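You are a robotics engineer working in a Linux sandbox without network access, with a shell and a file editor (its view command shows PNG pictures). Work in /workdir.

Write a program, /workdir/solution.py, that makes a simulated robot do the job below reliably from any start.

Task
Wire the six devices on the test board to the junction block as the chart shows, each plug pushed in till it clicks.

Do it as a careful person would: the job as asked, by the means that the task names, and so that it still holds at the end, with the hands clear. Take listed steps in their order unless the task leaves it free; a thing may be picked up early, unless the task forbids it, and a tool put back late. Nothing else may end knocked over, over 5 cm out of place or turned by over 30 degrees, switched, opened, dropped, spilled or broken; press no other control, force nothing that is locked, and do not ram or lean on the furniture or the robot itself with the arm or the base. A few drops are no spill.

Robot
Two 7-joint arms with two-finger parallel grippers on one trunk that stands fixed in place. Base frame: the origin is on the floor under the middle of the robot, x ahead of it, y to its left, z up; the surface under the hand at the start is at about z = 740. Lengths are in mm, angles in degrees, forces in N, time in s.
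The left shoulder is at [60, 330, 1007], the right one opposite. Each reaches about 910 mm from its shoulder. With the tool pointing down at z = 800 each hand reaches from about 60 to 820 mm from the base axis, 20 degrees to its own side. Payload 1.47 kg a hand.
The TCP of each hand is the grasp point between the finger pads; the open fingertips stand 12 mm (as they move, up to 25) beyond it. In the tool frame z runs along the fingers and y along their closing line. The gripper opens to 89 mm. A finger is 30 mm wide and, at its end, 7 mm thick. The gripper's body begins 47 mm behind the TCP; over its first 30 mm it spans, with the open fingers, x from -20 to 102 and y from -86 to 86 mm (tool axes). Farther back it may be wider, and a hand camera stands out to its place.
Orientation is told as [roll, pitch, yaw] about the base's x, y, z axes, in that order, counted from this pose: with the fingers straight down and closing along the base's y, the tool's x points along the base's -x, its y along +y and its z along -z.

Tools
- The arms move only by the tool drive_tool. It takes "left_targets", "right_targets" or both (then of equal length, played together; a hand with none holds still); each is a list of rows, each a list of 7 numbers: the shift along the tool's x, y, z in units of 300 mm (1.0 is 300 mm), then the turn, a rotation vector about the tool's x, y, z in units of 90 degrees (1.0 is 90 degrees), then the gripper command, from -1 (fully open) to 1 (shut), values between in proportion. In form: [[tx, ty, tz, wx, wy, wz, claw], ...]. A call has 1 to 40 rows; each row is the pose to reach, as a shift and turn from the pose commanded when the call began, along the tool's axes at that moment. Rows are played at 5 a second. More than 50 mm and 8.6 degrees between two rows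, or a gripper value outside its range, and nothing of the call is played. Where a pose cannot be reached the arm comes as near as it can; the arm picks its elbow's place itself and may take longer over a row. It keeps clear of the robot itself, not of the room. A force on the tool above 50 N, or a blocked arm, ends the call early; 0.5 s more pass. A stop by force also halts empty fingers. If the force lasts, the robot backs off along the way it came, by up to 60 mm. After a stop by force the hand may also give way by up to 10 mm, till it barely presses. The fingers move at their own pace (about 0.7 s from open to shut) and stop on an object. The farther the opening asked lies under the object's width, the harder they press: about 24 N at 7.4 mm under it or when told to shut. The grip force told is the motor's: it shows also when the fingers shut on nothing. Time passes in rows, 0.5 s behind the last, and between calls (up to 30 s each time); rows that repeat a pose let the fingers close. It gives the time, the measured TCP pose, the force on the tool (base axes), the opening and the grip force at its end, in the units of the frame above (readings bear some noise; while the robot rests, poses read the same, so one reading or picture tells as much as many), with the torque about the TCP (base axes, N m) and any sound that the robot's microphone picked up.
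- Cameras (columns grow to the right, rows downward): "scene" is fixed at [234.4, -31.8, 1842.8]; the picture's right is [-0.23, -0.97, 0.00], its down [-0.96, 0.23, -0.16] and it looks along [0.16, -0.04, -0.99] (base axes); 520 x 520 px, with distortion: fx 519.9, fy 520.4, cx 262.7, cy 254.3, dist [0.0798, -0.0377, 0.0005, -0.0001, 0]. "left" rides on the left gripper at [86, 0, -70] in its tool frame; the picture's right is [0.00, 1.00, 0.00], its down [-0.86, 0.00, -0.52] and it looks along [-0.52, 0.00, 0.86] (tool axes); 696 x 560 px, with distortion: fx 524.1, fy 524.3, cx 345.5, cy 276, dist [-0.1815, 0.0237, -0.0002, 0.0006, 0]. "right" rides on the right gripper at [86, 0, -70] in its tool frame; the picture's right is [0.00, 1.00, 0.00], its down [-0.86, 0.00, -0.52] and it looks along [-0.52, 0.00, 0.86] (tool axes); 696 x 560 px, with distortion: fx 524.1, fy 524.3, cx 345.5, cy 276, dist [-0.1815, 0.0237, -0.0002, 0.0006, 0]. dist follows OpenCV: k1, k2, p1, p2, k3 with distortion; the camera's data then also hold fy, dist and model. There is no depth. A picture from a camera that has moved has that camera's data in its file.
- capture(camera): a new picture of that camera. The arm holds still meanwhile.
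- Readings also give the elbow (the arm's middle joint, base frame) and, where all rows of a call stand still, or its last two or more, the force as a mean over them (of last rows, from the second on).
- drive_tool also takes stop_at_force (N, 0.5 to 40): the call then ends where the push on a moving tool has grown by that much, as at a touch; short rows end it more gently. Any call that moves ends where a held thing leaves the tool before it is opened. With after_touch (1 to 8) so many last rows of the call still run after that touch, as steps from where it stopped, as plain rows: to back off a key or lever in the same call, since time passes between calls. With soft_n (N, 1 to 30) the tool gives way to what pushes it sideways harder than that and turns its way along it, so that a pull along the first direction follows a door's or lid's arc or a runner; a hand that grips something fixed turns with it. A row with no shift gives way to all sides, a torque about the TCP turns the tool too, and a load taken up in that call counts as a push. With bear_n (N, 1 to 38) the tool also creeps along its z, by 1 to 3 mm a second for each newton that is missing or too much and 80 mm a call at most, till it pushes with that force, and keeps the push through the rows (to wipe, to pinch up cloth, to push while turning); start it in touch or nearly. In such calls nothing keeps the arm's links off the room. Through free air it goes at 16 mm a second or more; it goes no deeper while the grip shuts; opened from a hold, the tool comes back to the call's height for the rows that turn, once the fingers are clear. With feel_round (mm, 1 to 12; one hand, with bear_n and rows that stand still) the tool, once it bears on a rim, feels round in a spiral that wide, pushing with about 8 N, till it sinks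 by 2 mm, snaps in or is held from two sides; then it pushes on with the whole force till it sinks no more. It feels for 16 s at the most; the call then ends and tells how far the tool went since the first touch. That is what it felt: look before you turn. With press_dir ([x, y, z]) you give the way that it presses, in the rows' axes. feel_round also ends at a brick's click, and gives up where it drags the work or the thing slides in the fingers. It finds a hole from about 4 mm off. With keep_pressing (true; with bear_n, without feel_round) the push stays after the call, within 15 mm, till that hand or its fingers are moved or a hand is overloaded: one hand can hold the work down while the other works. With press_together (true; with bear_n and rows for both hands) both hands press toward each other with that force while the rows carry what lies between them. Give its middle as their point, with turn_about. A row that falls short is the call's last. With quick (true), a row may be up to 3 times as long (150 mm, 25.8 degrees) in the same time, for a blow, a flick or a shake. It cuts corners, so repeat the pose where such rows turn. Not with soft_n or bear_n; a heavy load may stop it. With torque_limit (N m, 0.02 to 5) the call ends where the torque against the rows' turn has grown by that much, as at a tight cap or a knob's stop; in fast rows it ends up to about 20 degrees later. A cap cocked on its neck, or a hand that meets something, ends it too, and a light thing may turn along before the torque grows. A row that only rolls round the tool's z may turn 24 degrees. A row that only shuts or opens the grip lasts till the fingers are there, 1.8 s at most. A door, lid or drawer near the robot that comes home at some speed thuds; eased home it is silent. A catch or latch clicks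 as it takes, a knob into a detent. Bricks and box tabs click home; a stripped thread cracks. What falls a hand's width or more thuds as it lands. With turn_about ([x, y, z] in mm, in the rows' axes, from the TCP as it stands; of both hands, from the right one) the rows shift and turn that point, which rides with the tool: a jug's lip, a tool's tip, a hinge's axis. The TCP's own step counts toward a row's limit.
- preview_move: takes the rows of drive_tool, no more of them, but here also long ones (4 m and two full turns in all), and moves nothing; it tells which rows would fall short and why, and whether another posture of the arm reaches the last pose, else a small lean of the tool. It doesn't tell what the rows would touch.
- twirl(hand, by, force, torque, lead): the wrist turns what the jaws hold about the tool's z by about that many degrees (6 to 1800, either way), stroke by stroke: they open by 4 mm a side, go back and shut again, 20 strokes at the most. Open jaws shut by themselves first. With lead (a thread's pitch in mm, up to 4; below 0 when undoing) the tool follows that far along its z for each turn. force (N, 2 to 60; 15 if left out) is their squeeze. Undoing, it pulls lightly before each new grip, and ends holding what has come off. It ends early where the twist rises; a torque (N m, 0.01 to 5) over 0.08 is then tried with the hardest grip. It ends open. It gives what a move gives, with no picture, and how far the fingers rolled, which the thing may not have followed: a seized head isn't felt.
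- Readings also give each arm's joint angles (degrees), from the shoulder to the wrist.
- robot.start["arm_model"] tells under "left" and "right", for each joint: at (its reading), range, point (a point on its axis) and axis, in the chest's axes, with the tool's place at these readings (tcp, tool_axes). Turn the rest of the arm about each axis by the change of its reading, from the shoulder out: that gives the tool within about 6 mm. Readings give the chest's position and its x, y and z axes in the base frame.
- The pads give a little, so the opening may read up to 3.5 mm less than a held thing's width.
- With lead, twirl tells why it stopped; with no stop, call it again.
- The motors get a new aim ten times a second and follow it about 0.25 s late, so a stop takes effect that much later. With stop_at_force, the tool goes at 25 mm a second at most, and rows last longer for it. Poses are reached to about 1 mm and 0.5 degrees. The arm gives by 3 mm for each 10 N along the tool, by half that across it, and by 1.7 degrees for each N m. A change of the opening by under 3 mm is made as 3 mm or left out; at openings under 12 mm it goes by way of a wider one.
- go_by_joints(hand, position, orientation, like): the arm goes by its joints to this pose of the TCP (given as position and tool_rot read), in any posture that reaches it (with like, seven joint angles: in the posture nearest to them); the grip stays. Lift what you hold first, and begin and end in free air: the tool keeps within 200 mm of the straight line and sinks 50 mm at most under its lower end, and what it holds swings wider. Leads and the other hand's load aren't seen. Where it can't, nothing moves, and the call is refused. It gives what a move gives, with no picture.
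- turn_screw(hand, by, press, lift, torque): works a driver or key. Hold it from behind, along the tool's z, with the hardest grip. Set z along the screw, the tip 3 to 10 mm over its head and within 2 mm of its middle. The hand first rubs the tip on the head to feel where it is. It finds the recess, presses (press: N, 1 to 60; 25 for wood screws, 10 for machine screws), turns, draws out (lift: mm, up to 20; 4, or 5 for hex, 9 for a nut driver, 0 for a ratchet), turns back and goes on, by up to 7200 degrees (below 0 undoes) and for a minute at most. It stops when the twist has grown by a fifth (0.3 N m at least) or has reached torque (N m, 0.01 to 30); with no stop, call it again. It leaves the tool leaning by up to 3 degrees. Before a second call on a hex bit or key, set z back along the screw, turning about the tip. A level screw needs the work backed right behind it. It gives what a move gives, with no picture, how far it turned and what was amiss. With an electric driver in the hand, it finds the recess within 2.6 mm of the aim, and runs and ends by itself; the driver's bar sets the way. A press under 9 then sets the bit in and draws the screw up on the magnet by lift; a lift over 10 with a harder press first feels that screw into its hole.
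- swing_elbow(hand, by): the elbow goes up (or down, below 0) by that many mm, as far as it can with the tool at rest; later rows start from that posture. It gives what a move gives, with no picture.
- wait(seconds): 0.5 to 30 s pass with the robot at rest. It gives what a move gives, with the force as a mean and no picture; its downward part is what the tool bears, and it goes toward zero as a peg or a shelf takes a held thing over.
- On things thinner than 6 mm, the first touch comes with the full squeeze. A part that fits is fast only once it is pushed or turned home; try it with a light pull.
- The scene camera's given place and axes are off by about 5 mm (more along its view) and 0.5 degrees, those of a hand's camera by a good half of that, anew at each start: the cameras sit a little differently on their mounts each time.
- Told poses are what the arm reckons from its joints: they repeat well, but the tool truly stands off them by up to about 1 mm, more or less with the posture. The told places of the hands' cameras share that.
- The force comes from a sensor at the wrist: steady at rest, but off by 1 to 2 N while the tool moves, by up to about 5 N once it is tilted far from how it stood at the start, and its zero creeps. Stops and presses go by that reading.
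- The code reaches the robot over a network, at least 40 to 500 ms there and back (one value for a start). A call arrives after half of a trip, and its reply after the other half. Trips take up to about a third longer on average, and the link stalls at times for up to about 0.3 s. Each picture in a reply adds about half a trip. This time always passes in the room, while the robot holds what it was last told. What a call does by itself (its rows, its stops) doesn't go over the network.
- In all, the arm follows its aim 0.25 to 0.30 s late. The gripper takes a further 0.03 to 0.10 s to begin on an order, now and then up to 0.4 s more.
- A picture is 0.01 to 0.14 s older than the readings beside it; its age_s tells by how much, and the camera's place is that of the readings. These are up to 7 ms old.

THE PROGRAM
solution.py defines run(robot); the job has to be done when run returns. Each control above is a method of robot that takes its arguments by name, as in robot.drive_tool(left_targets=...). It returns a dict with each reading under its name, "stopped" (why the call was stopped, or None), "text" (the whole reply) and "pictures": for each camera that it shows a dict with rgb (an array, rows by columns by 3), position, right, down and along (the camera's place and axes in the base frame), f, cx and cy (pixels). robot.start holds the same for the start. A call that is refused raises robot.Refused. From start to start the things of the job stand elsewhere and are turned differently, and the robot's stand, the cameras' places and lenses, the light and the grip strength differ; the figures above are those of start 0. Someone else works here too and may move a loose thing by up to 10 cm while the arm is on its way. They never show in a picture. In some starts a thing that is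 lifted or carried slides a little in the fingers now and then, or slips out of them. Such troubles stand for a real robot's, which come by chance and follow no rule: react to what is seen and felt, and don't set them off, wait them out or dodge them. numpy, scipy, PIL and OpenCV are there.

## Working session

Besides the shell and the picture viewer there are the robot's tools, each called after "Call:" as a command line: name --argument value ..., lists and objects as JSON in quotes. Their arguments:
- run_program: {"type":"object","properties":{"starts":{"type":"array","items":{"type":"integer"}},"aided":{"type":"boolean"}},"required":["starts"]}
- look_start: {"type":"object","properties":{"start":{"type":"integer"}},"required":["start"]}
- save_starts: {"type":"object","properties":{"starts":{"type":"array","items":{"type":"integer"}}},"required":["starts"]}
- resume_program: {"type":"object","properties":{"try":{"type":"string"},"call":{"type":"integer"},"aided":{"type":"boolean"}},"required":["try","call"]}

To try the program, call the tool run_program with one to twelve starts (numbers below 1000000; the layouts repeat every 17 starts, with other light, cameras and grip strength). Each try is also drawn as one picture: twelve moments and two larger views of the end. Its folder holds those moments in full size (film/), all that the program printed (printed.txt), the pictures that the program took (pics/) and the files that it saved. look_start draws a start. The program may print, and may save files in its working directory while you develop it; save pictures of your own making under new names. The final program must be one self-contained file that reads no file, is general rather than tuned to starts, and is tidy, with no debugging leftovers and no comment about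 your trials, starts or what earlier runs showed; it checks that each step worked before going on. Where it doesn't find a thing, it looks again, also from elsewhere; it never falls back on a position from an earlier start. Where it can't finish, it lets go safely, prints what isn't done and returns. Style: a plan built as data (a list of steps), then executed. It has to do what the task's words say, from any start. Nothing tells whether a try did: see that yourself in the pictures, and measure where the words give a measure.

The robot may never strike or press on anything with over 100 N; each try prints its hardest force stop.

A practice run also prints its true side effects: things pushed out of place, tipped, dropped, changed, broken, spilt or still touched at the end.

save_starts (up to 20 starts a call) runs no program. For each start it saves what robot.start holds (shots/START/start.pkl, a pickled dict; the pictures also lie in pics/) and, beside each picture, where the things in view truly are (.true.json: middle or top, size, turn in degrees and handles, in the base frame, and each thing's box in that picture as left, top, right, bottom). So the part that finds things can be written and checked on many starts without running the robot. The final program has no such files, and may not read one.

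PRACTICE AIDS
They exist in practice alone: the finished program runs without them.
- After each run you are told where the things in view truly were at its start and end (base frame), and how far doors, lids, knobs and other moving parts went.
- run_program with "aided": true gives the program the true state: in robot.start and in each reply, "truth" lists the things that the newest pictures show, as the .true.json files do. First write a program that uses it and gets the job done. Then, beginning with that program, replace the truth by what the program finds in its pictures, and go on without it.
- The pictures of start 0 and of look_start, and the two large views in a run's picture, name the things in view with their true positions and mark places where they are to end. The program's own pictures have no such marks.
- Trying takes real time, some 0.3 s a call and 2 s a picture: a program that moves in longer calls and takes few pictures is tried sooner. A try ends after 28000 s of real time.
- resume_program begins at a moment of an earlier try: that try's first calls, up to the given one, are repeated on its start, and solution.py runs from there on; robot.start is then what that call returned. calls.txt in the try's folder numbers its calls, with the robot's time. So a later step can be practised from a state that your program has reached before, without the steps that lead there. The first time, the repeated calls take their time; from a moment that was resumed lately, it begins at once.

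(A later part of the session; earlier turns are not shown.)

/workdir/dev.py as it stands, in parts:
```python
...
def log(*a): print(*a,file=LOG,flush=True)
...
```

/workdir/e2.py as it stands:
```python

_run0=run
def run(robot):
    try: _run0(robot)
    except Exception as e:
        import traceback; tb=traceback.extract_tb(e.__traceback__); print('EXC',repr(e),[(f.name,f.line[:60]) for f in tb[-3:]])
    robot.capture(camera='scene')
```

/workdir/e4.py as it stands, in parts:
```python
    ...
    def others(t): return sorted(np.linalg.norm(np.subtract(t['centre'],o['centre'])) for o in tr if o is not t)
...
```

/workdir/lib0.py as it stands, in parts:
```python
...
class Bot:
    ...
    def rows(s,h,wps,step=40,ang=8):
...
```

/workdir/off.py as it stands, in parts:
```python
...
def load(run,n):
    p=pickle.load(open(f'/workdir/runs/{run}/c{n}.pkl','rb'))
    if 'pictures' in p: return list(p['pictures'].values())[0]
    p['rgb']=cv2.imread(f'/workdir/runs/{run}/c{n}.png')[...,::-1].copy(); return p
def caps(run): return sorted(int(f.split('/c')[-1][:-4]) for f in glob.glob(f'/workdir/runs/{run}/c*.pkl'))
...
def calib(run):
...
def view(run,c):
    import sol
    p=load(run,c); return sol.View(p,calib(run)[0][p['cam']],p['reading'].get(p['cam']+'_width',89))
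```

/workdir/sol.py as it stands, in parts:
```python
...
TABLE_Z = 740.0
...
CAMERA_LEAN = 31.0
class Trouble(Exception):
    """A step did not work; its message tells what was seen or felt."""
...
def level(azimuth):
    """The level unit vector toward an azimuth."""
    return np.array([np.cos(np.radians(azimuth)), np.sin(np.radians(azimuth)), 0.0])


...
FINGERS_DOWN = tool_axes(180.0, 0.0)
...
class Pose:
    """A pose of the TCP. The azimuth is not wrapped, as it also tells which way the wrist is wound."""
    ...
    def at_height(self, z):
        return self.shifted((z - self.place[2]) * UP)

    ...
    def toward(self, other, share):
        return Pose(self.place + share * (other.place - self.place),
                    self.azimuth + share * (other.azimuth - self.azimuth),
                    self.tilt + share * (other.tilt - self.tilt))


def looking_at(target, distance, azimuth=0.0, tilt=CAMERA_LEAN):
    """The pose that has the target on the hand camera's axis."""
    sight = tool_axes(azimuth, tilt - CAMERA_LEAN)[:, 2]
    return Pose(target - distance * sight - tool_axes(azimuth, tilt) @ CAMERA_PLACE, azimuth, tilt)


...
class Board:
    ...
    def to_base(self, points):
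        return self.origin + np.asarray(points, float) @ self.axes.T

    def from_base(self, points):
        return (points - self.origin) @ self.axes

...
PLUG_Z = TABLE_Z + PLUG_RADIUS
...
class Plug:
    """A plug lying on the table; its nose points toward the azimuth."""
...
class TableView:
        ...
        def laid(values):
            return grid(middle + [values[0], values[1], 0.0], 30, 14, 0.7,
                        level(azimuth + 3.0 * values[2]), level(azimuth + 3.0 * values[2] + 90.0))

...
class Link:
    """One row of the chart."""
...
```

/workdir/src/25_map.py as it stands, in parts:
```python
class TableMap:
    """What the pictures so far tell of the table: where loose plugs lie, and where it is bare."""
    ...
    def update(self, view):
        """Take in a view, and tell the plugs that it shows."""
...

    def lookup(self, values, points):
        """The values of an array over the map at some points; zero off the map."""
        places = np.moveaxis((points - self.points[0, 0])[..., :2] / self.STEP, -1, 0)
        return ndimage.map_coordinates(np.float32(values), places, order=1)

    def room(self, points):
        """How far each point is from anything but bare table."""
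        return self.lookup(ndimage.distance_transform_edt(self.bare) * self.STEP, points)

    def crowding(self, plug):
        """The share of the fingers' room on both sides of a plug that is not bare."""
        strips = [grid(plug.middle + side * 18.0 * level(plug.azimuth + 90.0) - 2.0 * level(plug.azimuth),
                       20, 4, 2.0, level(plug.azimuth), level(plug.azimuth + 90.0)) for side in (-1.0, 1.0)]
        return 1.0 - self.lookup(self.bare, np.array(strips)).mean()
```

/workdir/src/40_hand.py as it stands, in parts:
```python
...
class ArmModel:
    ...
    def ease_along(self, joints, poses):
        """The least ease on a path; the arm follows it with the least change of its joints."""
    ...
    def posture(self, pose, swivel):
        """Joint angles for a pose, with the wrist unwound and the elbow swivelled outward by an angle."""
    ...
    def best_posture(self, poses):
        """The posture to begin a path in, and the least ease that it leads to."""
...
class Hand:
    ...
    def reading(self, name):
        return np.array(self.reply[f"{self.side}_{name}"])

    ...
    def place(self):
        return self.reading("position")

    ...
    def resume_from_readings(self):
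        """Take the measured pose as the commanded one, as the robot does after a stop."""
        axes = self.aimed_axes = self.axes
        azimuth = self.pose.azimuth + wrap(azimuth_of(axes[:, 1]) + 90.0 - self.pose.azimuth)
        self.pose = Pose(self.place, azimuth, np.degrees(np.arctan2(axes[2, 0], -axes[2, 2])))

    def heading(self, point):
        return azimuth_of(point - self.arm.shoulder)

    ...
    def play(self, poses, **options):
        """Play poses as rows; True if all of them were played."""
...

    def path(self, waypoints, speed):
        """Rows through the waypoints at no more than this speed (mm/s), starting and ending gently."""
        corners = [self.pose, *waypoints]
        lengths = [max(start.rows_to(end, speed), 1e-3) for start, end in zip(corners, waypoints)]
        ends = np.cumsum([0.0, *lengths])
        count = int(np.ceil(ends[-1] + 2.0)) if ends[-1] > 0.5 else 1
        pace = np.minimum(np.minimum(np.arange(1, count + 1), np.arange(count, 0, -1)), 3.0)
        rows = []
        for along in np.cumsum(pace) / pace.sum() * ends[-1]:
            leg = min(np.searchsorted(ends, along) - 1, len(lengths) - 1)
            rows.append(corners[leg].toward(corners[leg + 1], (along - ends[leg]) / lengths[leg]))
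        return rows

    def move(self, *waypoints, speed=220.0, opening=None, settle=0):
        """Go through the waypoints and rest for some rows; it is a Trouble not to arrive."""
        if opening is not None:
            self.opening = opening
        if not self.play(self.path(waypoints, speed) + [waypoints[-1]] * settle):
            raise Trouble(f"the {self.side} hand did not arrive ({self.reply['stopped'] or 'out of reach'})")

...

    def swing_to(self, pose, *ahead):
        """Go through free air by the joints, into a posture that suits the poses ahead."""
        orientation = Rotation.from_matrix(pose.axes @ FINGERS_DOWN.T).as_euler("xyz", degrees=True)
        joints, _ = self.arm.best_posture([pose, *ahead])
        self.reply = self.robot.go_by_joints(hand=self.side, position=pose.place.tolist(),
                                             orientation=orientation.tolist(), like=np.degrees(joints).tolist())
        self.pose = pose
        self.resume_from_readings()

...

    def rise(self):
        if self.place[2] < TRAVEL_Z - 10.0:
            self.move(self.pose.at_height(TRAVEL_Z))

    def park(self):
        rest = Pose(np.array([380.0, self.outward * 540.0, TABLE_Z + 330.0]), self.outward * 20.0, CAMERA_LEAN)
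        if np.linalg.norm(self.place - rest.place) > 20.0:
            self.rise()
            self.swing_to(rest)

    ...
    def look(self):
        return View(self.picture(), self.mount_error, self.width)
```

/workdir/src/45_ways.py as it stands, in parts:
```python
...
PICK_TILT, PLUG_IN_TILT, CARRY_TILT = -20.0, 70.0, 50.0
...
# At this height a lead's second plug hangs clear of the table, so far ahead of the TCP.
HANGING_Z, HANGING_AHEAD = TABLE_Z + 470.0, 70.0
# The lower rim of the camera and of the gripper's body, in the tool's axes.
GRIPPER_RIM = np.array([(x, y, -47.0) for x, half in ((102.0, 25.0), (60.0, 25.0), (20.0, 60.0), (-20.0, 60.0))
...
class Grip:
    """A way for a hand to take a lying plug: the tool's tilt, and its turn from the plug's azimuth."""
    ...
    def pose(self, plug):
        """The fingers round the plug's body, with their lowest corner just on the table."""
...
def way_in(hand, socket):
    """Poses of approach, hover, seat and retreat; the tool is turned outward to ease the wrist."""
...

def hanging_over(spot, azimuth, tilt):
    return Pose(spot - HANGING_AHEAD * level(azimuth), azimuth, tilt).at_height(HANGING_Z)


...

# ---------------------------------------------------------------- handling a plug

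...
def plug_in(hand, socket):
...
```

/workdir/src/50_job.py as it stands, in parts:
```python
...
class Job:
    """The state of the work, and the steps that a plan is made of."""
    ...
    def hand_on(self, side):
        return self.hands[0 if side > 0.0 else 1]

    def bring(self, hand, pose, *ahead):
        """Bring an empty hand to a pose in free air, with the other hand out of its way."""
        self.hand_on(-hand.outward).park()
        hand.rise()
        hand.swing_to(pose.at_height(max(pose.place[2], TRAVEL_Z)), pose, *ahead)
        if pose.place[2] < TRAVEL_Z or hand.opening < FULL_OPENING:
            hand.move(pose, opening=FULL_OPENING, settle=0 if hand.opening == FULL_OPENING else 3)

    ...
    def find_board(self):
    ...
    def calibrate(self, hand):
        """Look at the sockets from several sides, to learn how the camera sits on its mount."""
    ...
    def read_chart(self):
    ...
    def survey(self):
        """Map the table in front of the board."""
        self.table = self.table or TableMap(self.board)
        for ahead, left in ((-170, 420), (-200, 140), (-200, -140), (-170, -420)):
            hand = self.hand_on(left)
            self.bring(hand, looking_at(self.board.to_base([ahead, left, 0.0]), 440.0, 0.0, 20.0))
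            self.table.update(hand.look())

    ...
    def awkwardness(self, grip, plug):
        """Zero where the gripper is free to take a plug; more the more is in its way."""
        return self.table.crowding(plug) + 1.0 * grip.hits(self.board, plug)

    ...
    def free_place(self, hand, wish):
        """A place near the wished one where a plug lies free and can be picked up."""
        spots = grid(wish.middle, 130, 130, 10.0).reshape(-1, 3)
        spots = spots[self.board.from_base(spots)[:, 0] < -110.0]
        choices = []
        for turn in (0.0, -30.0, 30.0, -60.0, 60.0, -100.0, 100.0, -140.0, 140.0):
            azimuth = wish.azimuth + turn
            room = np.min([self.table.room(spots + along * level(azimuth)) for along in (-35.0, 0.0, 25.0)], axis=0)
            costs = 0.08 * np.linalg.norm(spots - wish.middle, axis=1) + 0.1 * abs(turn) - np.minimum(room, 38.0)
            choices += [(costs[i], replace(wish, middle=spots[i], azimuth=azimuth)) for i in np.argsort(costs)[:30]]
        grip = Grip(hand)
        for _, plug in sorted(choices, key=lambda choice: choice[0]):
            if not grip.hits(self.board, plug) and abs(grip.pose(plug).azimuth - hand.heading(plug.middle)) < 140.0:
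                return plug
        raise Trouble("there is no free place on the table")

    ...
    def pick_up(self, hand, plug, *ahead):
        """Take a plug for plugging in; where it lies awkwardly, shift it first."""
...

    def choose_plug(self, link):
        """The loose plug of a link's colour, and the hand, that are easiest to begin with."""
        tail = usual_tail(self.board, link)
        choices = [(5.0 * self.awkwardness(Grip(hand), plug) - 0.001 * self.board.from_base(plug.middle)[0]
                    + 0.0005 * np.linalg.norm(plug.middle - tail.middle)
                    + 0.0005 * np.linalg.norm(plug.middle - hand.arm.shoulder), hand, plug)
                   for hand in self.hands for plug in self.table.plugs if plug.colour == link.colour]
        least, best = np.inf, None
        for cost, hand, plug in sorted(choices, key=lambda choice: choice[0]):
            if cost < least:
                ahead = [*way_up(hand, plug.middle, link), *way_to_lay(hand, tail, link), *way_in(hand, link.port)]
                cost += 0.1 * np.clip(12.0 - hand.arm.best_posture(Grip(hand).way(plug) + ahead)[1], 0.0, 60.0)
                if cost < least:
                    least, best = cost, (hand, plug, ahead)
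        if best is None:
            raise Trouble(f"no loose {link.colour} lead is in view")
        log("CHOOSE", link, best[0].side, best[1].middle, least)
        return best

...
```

Call:
run_program --starts '[7,10,1,2,4,14]' --aided true

```text
start 7: the program ran to its end; ended at 45 s after 20 calls; force stops 0; side effects: tb grey1 b is still touched; picture: runs/012_start7/film.png
truly, at the start (base frame, mm): yellow lead middle [260.0, 182.0, 727.0]; yellow plug middle [319.0, 301.0, 747.0], turned -38.0 degrees; yellow plug middle [351.0, 275.0, 747.0], turned -39.0 degrees; grey lead middle [286.0, -241.0, 740.0]; grey plug middle [316.0, -110.0, 747.0], turned -22.0 degrees; grey plug middle [354.0, -126.0, 747.0], turned -22.0 degrees; grey lead middle [341.0, -486.0, 743.0]; grey plug middle [337.0, -352.0, 747.0], turned 172.0 degrees; grey plug middle [379.0, -357.0, 747.0], turned 171.0 degrees; yellow lead middle [471.0, 63.0, 743.0]; yellow plug middle [415.0, 172.0, 747.0], turned 38.0 degrees; yellow plug middle [448.0, 197.0, 747.0], turned -143.0 degrees; grey lead middle [429.0, -189.0, 743.0]; grey plug middle [440.0, -55.0, 747.0], turned 166.0 degrees; grey plug middle [481.0, -65.0, 747.0], turned 164.0 degrees; grey lead middle [482.0, -527.0, 743.0]
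truly, at the end (base frame, mm): yellow lead middle [260.0, 182.0, 727.0]; yellow plug middle [319.0, 301.0, 747.0], turned -38.0 degrees; yellow plug middle [351.0, 275.0, 747.0], turned -39.0 degrees; grey lead middle [401.0, -230.0, 1049.0]; grey plug middle [406.0, -291.0, 821.0], turned 163.0 degrees; grey plug middle [349.0, -214.0, 1189.0], turned 35.0 degrees; grey lead middle [341.0, -486.0, 743.0]; grey plug middle [337.0, -352.0, 747.0], turned 172.0 degrees; grey plug middle [379.0, -357.0, 747.0], turned 171.0 degrees; yellow lead middle [467.0, 61.0, 743.0]; yellow plug middle [409.0, 174.0, 748.0], turned 32.0 degrees; yellow plug middle [449.0, 196.0, 748.0], turned -145.0 degrees; grey lead middle [429.0, -189.0, 743.0]; grey plug middle [440.0, -55.0, 747.0], turned 166.0 degrees; grey plug middle [481.0, -65.0, 747.0], turned 164.0 degrees; grey lead middle [482.0, -527.0, 743.0]
EXC Trouble('the left hand did not arrive (out of reach)') [('run', 'try: _run0(robot)'), ('run', 'hand.move(way[0],speed=150.,settle=2)'), ('move', 'raise Trouble(f"the {self.side} hand did not arrive ({self.r')]

start 10: the program ran to its end; ended at 43 s after 19 calls; force stops 0; side effects: tb grey1 b is still touched; picture: runs/012_start10/film.png
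truly, at the start (base frame, mm): yellow lead middle [390.0, 229.0, 743.0]; yellow plug middle [364.0, 361.0, 747.0], turned 4.0 degrees; yellow plug middle [406.0, 363.0, 747.0], turned -178.0 degrees; grey lead middle [299.0, -146.0, 743.0]; grey plug middle [294.0, -12.0, 747.0], turned 173.0 degrees; grey plug middle [335.0, -17.0, 747.0], turned 171.0 degrees; grey lead middle [271.0, -458.0, 743.0]; grey plug middle [284.0, -324.0, 747.0], turned 165.0 degrees; grey plug middle [324.0, -334.0, 747.0], turned 165.0 degrees; yellow lead middle [432.0, 228.0, 744.0]; yellow plug middle [472.0, 356.0, 747.0], turned -26.0 degrees; yellow plug middle [511.0, 337.0, 747.0], turned -26.0 degrees; grey lead middle [400.0, -142.0, 743.0]; grey plug middle [400.0, -7.0, 747.0], turned 171.0 degrees; grey plug middle [442.0, -14.0, 747.0], turned 169.0 degrees; grey lead middle [424.0, -408.0, 743.0]
truly, at the end (base frame, mm): yellow lead middle [390.0, 229.0, 743.0]; yellow plug middle [364.0, 361.0, 748.0], turned 180.0 degrees; yellow plug middle [406.0, 363.0, 747.0], turned -178.0 degrees; grey lead middle [428.0, 134.0, 1054.0]; grey plug middle [469.0, 89.0, 826.0], turned 180.0 degrees; grey plug middle [355.0, 134.0, 1190.0], turned 25.0 degrees; grey lead middle [271.0, -458.0, 743.0]; grey plug middle [284.0, -324.0, 747.0], turned 165.0 degrees; grey plug middle [324.0, -334.0, 747.0], turned 165.0 degrees; yellow lead middle [432.0, 228.0, 744.0]; yellow plug middle [472.0, 356.0, 748.0], turned -26.0 degrees; yellow plug middle [511.0, 337.0, 748.0], turned -26.0 degrees; grey lead middle [400.0, -142.0, 743.0]; grey plug middle [400.0, -7.0, 747.0], turned 171.0 degrees; grey plug middle [442.0, -14.0, 747.0], turned 169.0 degrees; grey lead middle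 [424.0, -408.0, 743.0]
EXC Refused('it found no way there; nothing moved') [('g', 'try: r=f(**kw)'), ('call', 'return self._answer()'), ('_answer', 'raise Refused(got["refused"])')]

start 1: the program ran to its end; ended at 31 s after 14 calls; force stops 0; side effects: tb grey4 a is still touched; picture: runs/012_start1/film.png
truly, at the start (base frame, mm): yellow lead middle [379.0, 338.0, 743.0]; yellow plug middle [322.0, 459.0, 747.0], turned 17.0 degrees; yellow plug middle [362.0, 471.0, 747.0], turned -164.0 degrees; grey lead middle [296.0, -19.0, 743.0]; grey plug middle [294.0, 115.0, 747.0], turned 172.0 degrees; grey plug middle [335.0, 109.0, 747.0], turned 170.0 degrees; grey lead middle [317.0, -315.0, 743.0]; grey plug middle [300.0, -182.0, 747.0], turned 178.0 degrees; grey plug middle [342.0, -183.0, 747.0], turned 177.0 degrees; yellow lead middle [449.0, 339.0, 745.0]; yellow plug middle [452.0, 433.0, 747.0], turned 40.0 degrees; yellow plug middle [485.0, 458.0, 747.0], turned -143.0 degrees; grey lead middle [381.0, -81.0, 744.0]; grey plug middle [373.0, 27.0, 747.0], turned 146.0 degrees; grey plug middle [408.0, 4.0, 747.0], turned -33.0 degrees; grey lead middle [430.0, -298.0, 743.0]
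truly, at the end (base frame, mm): yellow lead middle [379.0, 338.0, 743.0]; yellow plug middle [322.0, 459.0, 747.0], turned 17.0 degrees; yellow plug middle [362.0, 471.0, 747.0], turned -164.0 degrees; grey lead middle [296.0, -19.0, 743.0]; grey plug middle [294.0, 115.0, 747.0], turned 172.0 degrees; grey plug middle [335.0, 109.0, 747.0], turned 170.0 degrees; grey lead middle [317.0, -315.0, 743.0]; grey plug middle [300.0, -182.0, 747.0], turned 178.0 degrees; grey plug middle [342.0, -183.0, 747.0], turned 177.0 degrees; yellow lead middle [449.0, 339.0, 745.0]; yellow plug middle [452.0, 433.0, 747.0], turned 40.0 degrees; yellow plug middle [485.0, 458.0, 747.0], turned -143.0 degrees; grey lead middle [330.0, 223.0, 1050.0]; grey plug middle [276.0, 255.0, 1189.0], turned -6.0 degrees; grey plug middle [322.0, 209.0, 840.0], turned -164.0 degrees; grey lead middle [430.0, -298.0, 743.0]
EXC Trouble('the right hand did not arrive (out of reach)') [('run', 'try: _run0(robot)'), ('run', 'hand.move(way[0],speed=150.,settle=2)'), ('move', 'raise Trouble(f"the {self.side} hand did not arrive ({self.r')]

start 2: the program ran to its end; ended at 22 s after 13 calls; force stops 0; side effects: tb grey1 b is still touched; picture: runs/012_start2/film.png
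truly, at the start (base frame, mm): yellow lead middle [383.0, 189.0, 743.0]; yellow plug middle [389.0, 323.0, 747.0], turned 163.0 degrees; yellow plug middle [430.0, 314.0, 747.0], turned 168.0 degrees; grey lead middle [291.0, -202.0, 741.0]; grey plug middle [320.0, -70.0, 747.0], turned -22.0 degrees; grey plug middle [359.0, -86.0, 747.0], turned -22.0 degrees; grey lead middle [368.0, -491.0, 743.0]; grey plug middle [338.0, -361.0, 747.0], turned -176.0 degrees; grey plug middle [380.0, -358.0, 747.0], turned -177.0 degrees; yellow lead middle [385.0, 47.0, 743.0]; yellow plug middle [429.0, 173.0, 747.0], turned 158.0 degrees; yellow plug middle [464.0, 155.0, 747.0], turned 151.0 degrees; grey lead middle [382.0, -166.0, 743.0]; grey plug middle [418.0, -37.0, 747.0], turned 155.0 degrees; grey plug middle [456.0, -54.0, 747.0], turned 153.0 degrees; grey lead middle [430.0, -515.0, 743.0]
truly, at the end (base frame, mm): yellow lead middle [383.0, 189.0, 743.0]; yellow plug middle [389.0, 323.0, 747.0], turned 163.0 degrees; yellow plug middle [430.0, 314.0, 747.0], turned 168.0 degrees; grey lead middle [404.0, -94.0, 1043.0]; grey plug middle [418.0, -110.0, 809.0], turned 161.0 degrees; grey plug middle [324.0, -104.0, 1188.0], turned 23.0 degrees; grey lead middle [368.0, -491.0, 743.0]; grey plug middle [338.0, -361.0, 747.0], turned -176.0 degrees; grey plug middle [380.0, -358.0, 747.0], turned -177.0 degrees; yellow lead middle [385.0, 47.0, 743.0]; yellow plug middle [429.0, 173.0, 747.0], turned 158.0 degrees; yellow plug middle [464.0, 155.0, 747.0], turned 151.0 degrees; grey lead middle [385.0, -167.0, 743.0]; grey plug middle [418.0, -37.0, 748.0], turned 164.0 degrees; grey plug middle [456.0, -54.0, 747.0], turned 152.0 degrees; grey lead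 middle [430.0, -515.0, 743.0]
EXC Refused('it found no way there; nothing moved') [('g', 'try: r=f(**kw)'), ('call', 'return self._answer()'), ('_answer', 'raise Refused(got["refused"])')]

start 4: the program ran to its end; ended at 43 s after 19 calls; force stops 0; side effects: tb grey4 a is still touched; picture: runs/012_start4/film.png
truly, at the start (base frame, mm): yellow lead middle [441.0, 249.0, 743.0]; yellow plug middle [398.0, 376.0, 747.0], turned 10.0 degrees; yellow plug middle [440.0, 383.0, 747.0], turned -171.0 degrees; grey lead middle [457.0, -12.0, 743.0]; grey plug middle [371.0, 91.0, 747.0], turned -149.0 degrees; grey plug middle [407.0, 113.0, 747.0], turned -150.0 degrees; grey lead middle [430.0, -320.0, 746.0]; grey plug middle [388.0, -194.0, 747.0], turned -161.0 degrees; grey plug middle [412.0, -190.0, 748.0], turned -156.0 degrees; yellow lead middle [540.0, 373.0, 743.0]; yellow plug middle [597.0, 475.0, 747.0], turned -13.0 degrees; yellow plug middle [638.0, 465.0, 747.0], turned 166.0 degrees; grey lead middle [511.0, -58.0, 745.0]; grey plug middle [501.0, 66.0, 747.0], turned -180.0 degrees; grey plug middle [543.0, 66.0, 747.0], turned 179.0 degrees; grey lead middle [461.0, -291.0, 745.0]
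truly, at the end (base frame, mm): yellow lead middle [441.0, 249.0, 743.0]; yellow plug middle [398.0, 376.0, 747.0], turned 10.0 degrees; yellow plug middle [440.0, 383.0, 747.0], turned -171.0 degrees; grey lead middle [457.0, -12.0, 743.0]; grey plug middle [371.0, 91.0, 747.0], turned -149.0 degrees; grey plug middle [407.0, 113.0, 747.0], turned -151.0 degrees; grey lead middle [430.0, -320.0, 746.0]; grey plug middle [388.0, -194.0, 747.0], turned -161.0 degrees; grey plug middle [412.0, -190.0, 748.0], turned -156.0 degrees; yellow lead middle [540.0, 373.0, 743.0]; yellow plug middle [597.0, 475.0, 748.0], turned 161.0 degrees; yellow plug middle [638.0, 465.0, 748.0], turned 166.0 degrees; grey lead middle [502.0, 225.0, 1056.0]; grey plug middle [451.0, 280.0, 1191.0], turned 19.0 degrees; grey plug middle [535.0, 167.0, 829.0], turned 119.0 degrees; grey lead middle [461.0, -291.0, 745.0]
EXC Refused('it found no way there; nothing moved') [('g', 'try: r=f(**kw)'), ('call', 'return self._answer()'), ('_answer', 'raise Refused(got["refused"])')]

start 14: the program ran to its end; ended at 13 s after 8 calls; force stops 0; side effects: tb grey1 lead is still touched; picture: runs/012_start14/film.png
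truly, at the start (base frame, mm): yellow lead middle [316.0, 98.0, 743.0]; yellow plug middle [332.0, 231.0, 747.0], turned -16.0 degrees; yellow plug middle [372.0, 220.0, 747.0], turned 164.0 degrees; grey lead middle [414.0, -152.0, 748.0]; grey plug middle [339.0, -42.0, 747.0], turned -158.0 degrees; grey plug middle [378.0, -27.0, 747.0], turned -158.0 degrees; grey lead middle [359.0, -491.0, 756.0]; grey plug middle [323.0, -363.0, 747.0], turned -165.0 degrees; grey plug middle [361.0, -359.0, 748.0], turned -175.0 degrees; yellow lead middle [491.0, 185.0, 743.0]; yellow plug middle [547.0, 257.0, 747.0], turned 7.0 degrees; yellow plug middle [589.0, 261.0, 747.0], turned -176.0 degrees; grey lead middle [383.0, -249.0, 743.0]; grey plug middle [415.0, -118.0, 747.0], turned 157.0 degrees; grey plug middle [453.0, -134.0, 747.0], turned 145.0 degrees; grey lead middle [468.0, -530.0, 746.0]
truly, at the end (base frame, mm): yellow lead middle [316.0, 98.0, 743.0]; yellow plug middle [332.0, 231.0, 747.0], turned -16.0 degrees; yellow plug middle [372.0, 220.0, 747.0], turned 164.0 degrees; grey lead middle [414.0, -152.0, 747.0]; grey plug middle [339.0, -42.0, 747.0], turned -158.0 degrees; grey plug middle [379.0, -26.0, 748.0], turned -157.0 degrees; grey lead middle [359.0, -491.0, 756.0]; yellow lead middle [491.0, 185.0, 743.0]; yellow plug middle [547.0, 257.0, 747.0], turned 7.0 degrees; yellow plug middle [589.0, 261.0, 747.0], turned -176.0 degrees; grey lead middle [383.0, -249.0, 743.0]; grey plug middle [415.0, -118.0, 747.0], turned 158.0 degrees; grey plug middle [453.0, -134.0, 747.0], turned -22.0 degrees; grey lead middle [468.0, -530.0, 746.0]; grey plug middle [439.0, -405.0, 747.0], turned -162.0 degrees; grey plug middle [495.0, -400.0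, 748.0], turned 177.0 degrees
EXC Trouble('the fingers did not come down on the table') [('run', 'try: _run0(robot)'), ('run', 'close_on(grip,plug,4.); hand.move(grip.way(plug)[-1])'), ('close_on', 'raise Trouble("the fingers did not come down on the table")')]
```

```bash
cd /workdir; for s in 7 10 1 2 4 14; do echo == $s; grep -E "PICK|RES" runs/012_start$s/log.txt | cut -c1-250; tail -4 runs/012_start$s/log.txt | cut -c1-330; done
```

```text
== 7
PICK left Plug(middle=array([ 354. , -126. ,  747.5]), azimuth=68.0, colour='grey', score=0.0) 1.0
RES port 1 125 370 433 [('hang', 116, -7, 820.0), ('appr', 198, -24, 52, 750.0), ('hover', 198, -24, 52, 750.0)]
17 run<run L t40/79 [ 388.6   74.  1210.2] [   0   50 -161] F [-0.2 -0.9 -0.8] w 14.4 j [ 35 -26  20 116 -40  75  79] 
18 swing_to<prepare L t42/83 [ 387.8   73.8 1210.3] [   0   50 -161] F [-1.1 -0.9 -0.3] w 14.4 j [-13 -47  47 119  -6  62  54] 
19 run<run L t45/93 [ 333.2 -220.1 1207.4] [   0   50 -161] F [-0.3 -0.6  0. ] w 14.4 j [-87 -56 106  18  10 109  69] ['left hand out of reach, approached as far as the arm can: row 12 (row 12: the arm is stretched; short by 17.0 mm and 0.0 degrees)']
20 run<run capture scene
== 10
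PICK left Plug(middle=array([335. , -17. , 747.5]), azimuth=81.0, colour='grey', score=0.0) 1.0
RES port 1 125 370 433 [('hang', 59, -55, 820.0), ('appr', 234, 1, 33, 753.0), ('hover', 234, 1, 33, 753.0)]
RES port 1 125 370 433 [('hang', 59, -55, 820.0), ('appr', 234, 1, 33, 753.0), ('hover', 234, 1, 33, 753.0)]
17 run<run L t42/85 [ 339.5  129.5 1210.1] [   0   50 -161] F [1.  0.6 0.1] w 14.8 j [ 16 -47  29 128 -22  70  64] 
18 swing_to<prepare go_by_joints REFUSED it found no way there; nothing moved
19 run<run capture scene
== 1
PICK right Plug(middle=array([373. ,  27. , 747.5]), azimuth=56.0, colour='grey', score=0.0) -1.0
11 run<run R t25/39 [ 299.4   -4.2 1210.5] [   0   31 -161] F [ 1.2 -0.7  0.5] w 15.1 j [ 64 -29   1 114 -22  74  49] 
12 swing_to<prepare R t27/46 [ 300.4   -4.2 1209.2] [   0   31 -161] F [ 1.  -0.7  0.5] w 15.1 j [ -4 -47  39 114  21  73  14] 
13 run<run R t31/57 [ 261.9  256.8 1209.8] [  0  43 174] F [ 1.1 -0.4  0.9] w 14.8 j [ 84  47  24  21 -66 113  79] ['right hand out of reach, approached as far as the arm can: row 11 (row 11: the arm is stretched; short by 20.0 mm and 2.0 degrees)']
14 run<run capture scene
== 2
PICK right Plug(middle=array([359. , -86. , 747.5]), azimuth=68.0, colour='grey', score=0.0) 1.0
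10 run<run R t17/25 [354.6 -97.  868.9] [  0 -20  68] F [-0.2  0.2 -1. ] w 14.5 j [ 32 -18   5 159  29  25 123] 
11 run<run R t22/38 [ 312.8 -105.2 1210.5] [   0   31 -174] F [ 0.1  0.5 -0.7] w 14.5 j [ 48 -41   6 121 -19  78  48] 
12 swing_to<prepare go_by_joints REFUSED it found no way there; nothing moved
13 run<run capture scene
== 4
PICK left Plug(middle=array([501. ,  66. , 747.5]), azimuth=90.0, colour='grey', score=0.0) -1.0
RES port 1 125 370 433 [('hang', 69, 27, 813.0), ('appr', 252, -46, -10, 754.0), ('hover', 252, -46, -10, 754.0)]
RES port 1 125 370 433 [('hang', 69, 27, 813.0), ('appr', 252, -46, -10, 754.0), ('hover', 252, -46, -10, 754.0)]
17 run<run L t42/84 [ 435.7  274.8 1209.2] [   0   50 -160] F [-1.2 -0.3 -0.3] w 14.7 j [ 13 -47   7 135 -31  54  50] 
18 swing_to<prepare go_by_joints REFUSED it found no way there; nothing moved
19 run<run capture scene
== 14
PICK right Plug(middle=array([ 453. , -134. ,  747.5]), azimuth=55.0, colour='grey', score=0.0) 1.0
5 bring<run R t10/12 [ 446.9 -143.1  899.3] [  0 -20  55] F [-0.2  0.   0.1] w 88.9 j [ 21 -12   2 147  23  29 130] 
6 close_on<run R t12/14 [ 446.7 -143.3  783.8] [  0 -20  55] F [ 0.  -0.1 -0.1] w 27.6 j [ 24   8   5 148  52  10 104] 
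7 touch<close_on R t13/19 [ 446.8 -143.4  780.1] [  0 -20  55] F [ 0.  -0.2  1.5] w 27.6 j [ 24   9   5 147  53  10 102] ["stopped in row 4 (right hand): the force on the tool changed by as much as was asked; the commanded pose now lies on the row's line, as far along as t"]
8 run<run capture scene
```

```bash
cd /workdir
python3 - <<'E'
s=open('src/40_hand.py').read()
s=s.replace('''    def path(self, waypoints, speed):
        """Rows through the waypoints at no more than this speed (mm/s), starting and ending gently."""''','''    def path(self, waypoints, speed, ramp=3):
        """Rows through the waypoints at no more than this speed (mm/s), which builds up over some rows."""''')
s=s.replace("count = int(np.ceil(ends[-1] + 2.0)) if ends[-1] > 0.5 else 1","count = int(np.ceil(ends[-1] + ramp - 1.0)) if ends[-1] > 0.5 else 1")
s=s.replace("np.arange(count, 0, -1)), 3.0)","np.arange(count, 0, -1)), ramp)")
s=s.replace("def move(self, *waypoints, speed=220.0, opening=None, settle=0):","def move(self, *waypoints, speed=220.0, ramp=3, opening=None, settle=0):")
s=s.replace("self.play(self.path(waypoints, speed) + [waypoints[-1]] * settle)","self.play(self.path(waypoints, speed, ramp) + [waypoints[-1]] * settle)")
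old=s[s.index("    def swing_to(self"):s.index("    def rise(self")]
new='''    def swing(self, pose, joints):
        """Go through free air by the joints; False if the arm finds no way."""
        orientation = Rotation.from_matrix(pose.axes @ FINGERS_DOWN.T).as_euler("xyz", degrees=True)
        try:
            self.reply = self.robot.go_by_joints(hand=self.side, position=pose.place.tolist(),
                                                 orientation=orientation.tolist(), like=np.degrees(joints).tolist())
        except self.robot.Refused:
            return False
        self.pose = pose
        self.resume_from_readings()
        return True

    def swing_to(self, pose, *ahead):
        """Go to a pose, into a posture that suits the poses ahead; if need be, by way of a plain pose."""
        joints, _ = self.arm.best_posture([pose, *ahead])
        if not self.swing(pose, joints):
            plain = Pose(np.array([420.0, self.outward * 330.0, TABLE_Z + 330.0]), 0.0, 0.0)
            self.swing(plain, self.arm.posture(plain, 0.0))
            if not self.swing(pose, joints):
                self.move(pose)

    def prepare(self, *ahead):
        """Change the posture where the present one would not do for the poses ahead."""
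        path = [self.pose, *ahead]
        ease = self.arm.ease_along(np.radians(self.reading("joint angles")), path)
        if ease < 12.0:
            joints, most = self.arm.best_posture(path)
            if most > ease + 3.0:
                self.swing(self.pose, joints)

'''
s=s.replace(old,new)
open('src/40_hand.py','w').write(s)

s=open('src/45_ways.py').read()
old=s[s.index("def hanging_over("):s.index("# ---------------------------------------------------------------- handling a plug")]
new='''def hanging_over(spot, azimuth):
    return Pose(spot - HANGING_AHEAD * level(azimuth), azimuth, CARRY_TILT).at_height(HANGING_Z)


def way_up(hand, place):
    """The pose that lifts a lead from a place till it hangs free, clear of the board."""
    ahead, left, _ = hand.board.from_base(place)
    spot = hand.board.to_base([np.clip(ahead, -190.0, -130.0), left, 0.0])
    return replace(hanging_over(spot, hand.heading(spot) + hand.outward * 30.0), tilt=CAMERA_LEAN)


def way_to_lay(hand, socket, direction):
    """Poses that land the hanging plug and go on to the socket along an arc, so that the cable stays taut."""
    approach = way_in(hand, socket)[0]
    over = hanging_over(hand.board.socket(socket) + LANDING_DISTANCE * level(direction), approach.azimuth)
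    heights = TAUT_HEIGHT, approach.place[2] - TABLE_Z
    return [over] + [over.toward(approach, share).at_height(TABLE_Z + np.hypot(heights[0] * np.sqrt(1.0 - share ** 2),
                                                                               heights[1] * share))
                     for share in (0.1, 0.4, 0.7, 0.9, 1.0)]


'''
s=s.replace(old,new)
s=s.replace('''HANGING_Z, HANGING_AHEAD = TABLE_Z + 470.0, 70.0
''','''HANGING_Z, HANGING_AHEAD = TABLE_Z + 460.0, 70.0
# It touches down when the TCP is so high, so far from the socket, and is drawn to the tail's distance.
TAUT_HEIGHT, LANDING_DISTANCE, TAIL_DISTANCE = 420.0, 280.0, 235.0
# Speeding up over one period of the hanging lead keeps it from swinging.
SWING_ROWS = 6
''')
open('src/45_ways.py','w').write(s)

s=open('src/25_map.py').read()
old=s[s.index("    def room(self"):s.index("    def crowding")]
new='''    def clearance(self, lifted=None):
        """How far each point of the map is from anything but bare table, once a plug's lead is lifted."""
        bare = self.bare
        if lifted is not None:
            wide = ndimage.binary_dilation(ndimage.binary_opening(~bare, np.ones((17, 17))), iterations=2)
            leads, _ = ndimage.label(ndimage.binary_dilation(~bare & ~wide), np.ones((3, 3)))
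            own, *others = (self.lookup(leads, plug.middle[None], 0)[0] for plug in (lifted, *self.plugs))
            if own and others.count(own) <= 2:
                bare = bare | (leads == own)
        return ndimage.distance_transform_edt(bare) * self.STEP

'''
s=s.replace(old,new)
s=s.replace("def lookup(self, values, points):","def lookup(self, values, points, order=1):").replace("places, order=1)","places, order=order)")
open('src/25_map.py','w').write(s)

s=open('src/50_job.py').read()
s=s.replace('''        choices = []
        for turn in (0.0, -30.0''','''        choices, clearance = [], self.table.clearance(wish)
        for turn in (0.0, -30.0''')
s=s.replace("room = np.min([self.table.room(spots + along * level(azimuth)) for along in (-35.0, 0.0, 25.0)], axis=0)","room = np.min([self.table.lookup(clearance, spots + along * level(azimuth))\n                           for along in (-35.0, 0.0, 25.0)], axis=0)")
old=s[s.index("    def choose_plug("):]
new='''    def beginnings(self, link):
        """The ways to begin a link, each with a cost: a plug, a hand, its socket and where its tail is laid."""
        for plug in self.table.plugs:
            if plug.colour != link.colour:
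                continue
            clearance = self.table.clearance(plug)
            for hand in self.hands:
                cost = (100.0 * min(self.awkwardness(Grip(hand), plug), 0.5)
                        + 0.02 * np.linalg.norm(plug.middle - hand.arm.shoulder))
                for socket in (link.port, link.device) if hand.outward == link.side else (link.port,):
                    directions = self.board.yaw + hand.outward * np.arange(116.0, 161.0, 4.0)
                    mouth = np.append(self.board.socket(socket)[:2], PLUG_Z)
                    rooms = [self.table.lookup(clearance, mouth + np.outer([-25.0, 0.0, 25.0, 45.0] + np.array(TAIL_DISTANCE),
                                                                           level(direction))).min()
                             for direction in directions]
                    direction = directions[np.argmax(rooms)]
                    tail = Plug(mouth + TAIL_DISTANCE * level(direction), direction, link.colour)
                    yield cost - min(max(rooms), 60.0), Beginning(link, plug, hand, socket, tail)

    def choose_beginning(self, links):
        least, best = np.inf, None
        for cost, way in sorted((way for link in links for way in self.beginnings(link)), key=lambda way: way[0]):
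            if cost < least:
                ease = way.hand.arm.best_posture(Grip(way.hand).way(way.plug) + way.ahead)[1]
                cost += 3.0 * np.clip(12.0 - ease, 0.0, 60.0)
                if cost < least:
                    least, best = cost, way
        if best is None:
            raise Trouble("no loose lead of the right colour is in view")
        log("CHOOSE", best.link, best.hand.side, best.plug.middle, best.socket, best.tail.middle, best.tail.azimuth, round(least))
        return best

    def first_end(self, links):
        way = self.choose_beginning(links)
        hand, (above, over, *down) = way.hand, way.ahead[:7]
        self.pick_up(hand, way.plug, *way.ahead)
        hand.move(above, speed=150.0, ramp=SWING_ROWS)
        hand.prepare(*way.ahead[1:])
        hand.move(over, speed=150.0, ramp=SWING_ROWS)
        hand.move(*down, speed=150.0)
        plug_in(hand, way.socket)
        self.seated.add(way.socket)
        return way

    def second_end(self, way):
        link = way.link
        socket = link.device if way.socket == link.port else link.port
        hand = self.hand_on(link.side)
        self.pick_up(hand, way.tail, *way_in(hand, socket))
        plug_in(hand, socket)
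        self.seated.add(socket)


@dataclass
class Beginning:
    """How a link is begun: which hand takes which plug to which socket, and how the other plug is to lie."""
    link: Link
    plug: Plug
    hand: Hand
    socket: str
    tail: Plug

    @property
    def ahead(self):
        return [way_up(self.hand, self.plug.middle), *way_to_lay(self.hand, self.socket, self.tail.azimuth),
                *way_in(self.hand, self.socket)[1:]]


def run(robot):
    job = Job(robot)
    job.find_board()
    for hand in job.hands[::-1]:
        job.calibrate(hand)
    job.read_chart()
    job.survey()
    links = list(job.links)
    while links:
        way = job.first_end(links)
        job.second_end(way)
        links.remove(way.link)
        job.bring(job.hands[0], looking_at(job.board.to_base([-60.0, 0.0, 0.0]), 480.0, 0.0, 40.0))
        job.hands[0].look()
        job.survey()
    job.park()
'''
s=s.replace(old,new)
open('src/50_job.py','w').write(s)
E
./mk.sh e2.py
cat > t9.py <<'E'
# offline planner test
from off import *; import sol; from sol import *
import sys,time
sol.log=print
class R:
    class Refused(Exception): pass
for run in sys.argv[1:]:
    n=int(run.split('start')[1])%17; R.start=pickle.load(open(f'shots/{n}/start.pkl','rb'))
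    job=Job(R); m,b=calib(run); job.board=b; job.table=TableMap(b)
    for h in job.hands: h.board=b
    k=0
    for c in caps(run):
        p=pickle.load(open(f'runs/{run}/c{c}.pkl','rb'))
        if p['who'].startswith('survey') and k<4: job.table.update(view(run,c)); k+=1
    links=[Link('emergency stop','yellow','port 2'),Link('light barrier','grey','port 4'),Link('tag scanner','grey','port 1'),Link('gate switch','yellow','port 3'),Link('vacuum switch','grey','port 6'),Link('signal lamp','grey','port 5')]
    t=time.time(); w=job.choose_beginning(links); print(run,len(job.table.plugs),time.time()-t)
E
python3 t9.py 011_start{7,10,0,1,2,3}
```

```text
CHOOSE Link(device='signal lamp', colour='grey', port='port 5') right [ 337.31 -353.01  747.5 ] signal lamp [ 380.4  -591.18  747.5 ] -139.9327114214127 -52
011_start7 12 2.550778865814209
CHOOSE Link(device='emergency stop', colour='yellow', port='port 2') left [361.82 359.46 747.5 ] port 2 [326.99  89.52 747.5 ] 144.09658199751195 -52
011_start10 12 2.9893901348114014
CHOOSE Link(device='signal lamp', colour='grey', port='port 5') right [ 342.08 -375.51  747.5 ] signal lamp [ 389.09 -603.07  747.5 ] -136.08267646915874 -52
011_start0 12 2.7182929515838623
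CHOOSE Link(device='signal lamp', colour='grey', port='port 5') right [ 300.29 -181.99  747.5 ] signal lamp [ 406.48 -500.24  747.5 ] -116.06082633925186 -52
011_start1 13 2.9724514484405518
CHOOSE Link(device='tag scanner', colour='grey', port='port 1') right [416.8  -36.99 747.5 ] port 1 [ 399.84 -227.55  747.5 ] -136.0870811551404 -49
011_start2 12 2.5007576942443848
CHOOSE Link(device='emergency stop', colour='yellow', port='port 2') left [332.15 308.28 747.5 ] emergency stop [442.73 494.16 747.5 ] 119.83825967499943 -52
011_start3 12 2.623567819595337
```

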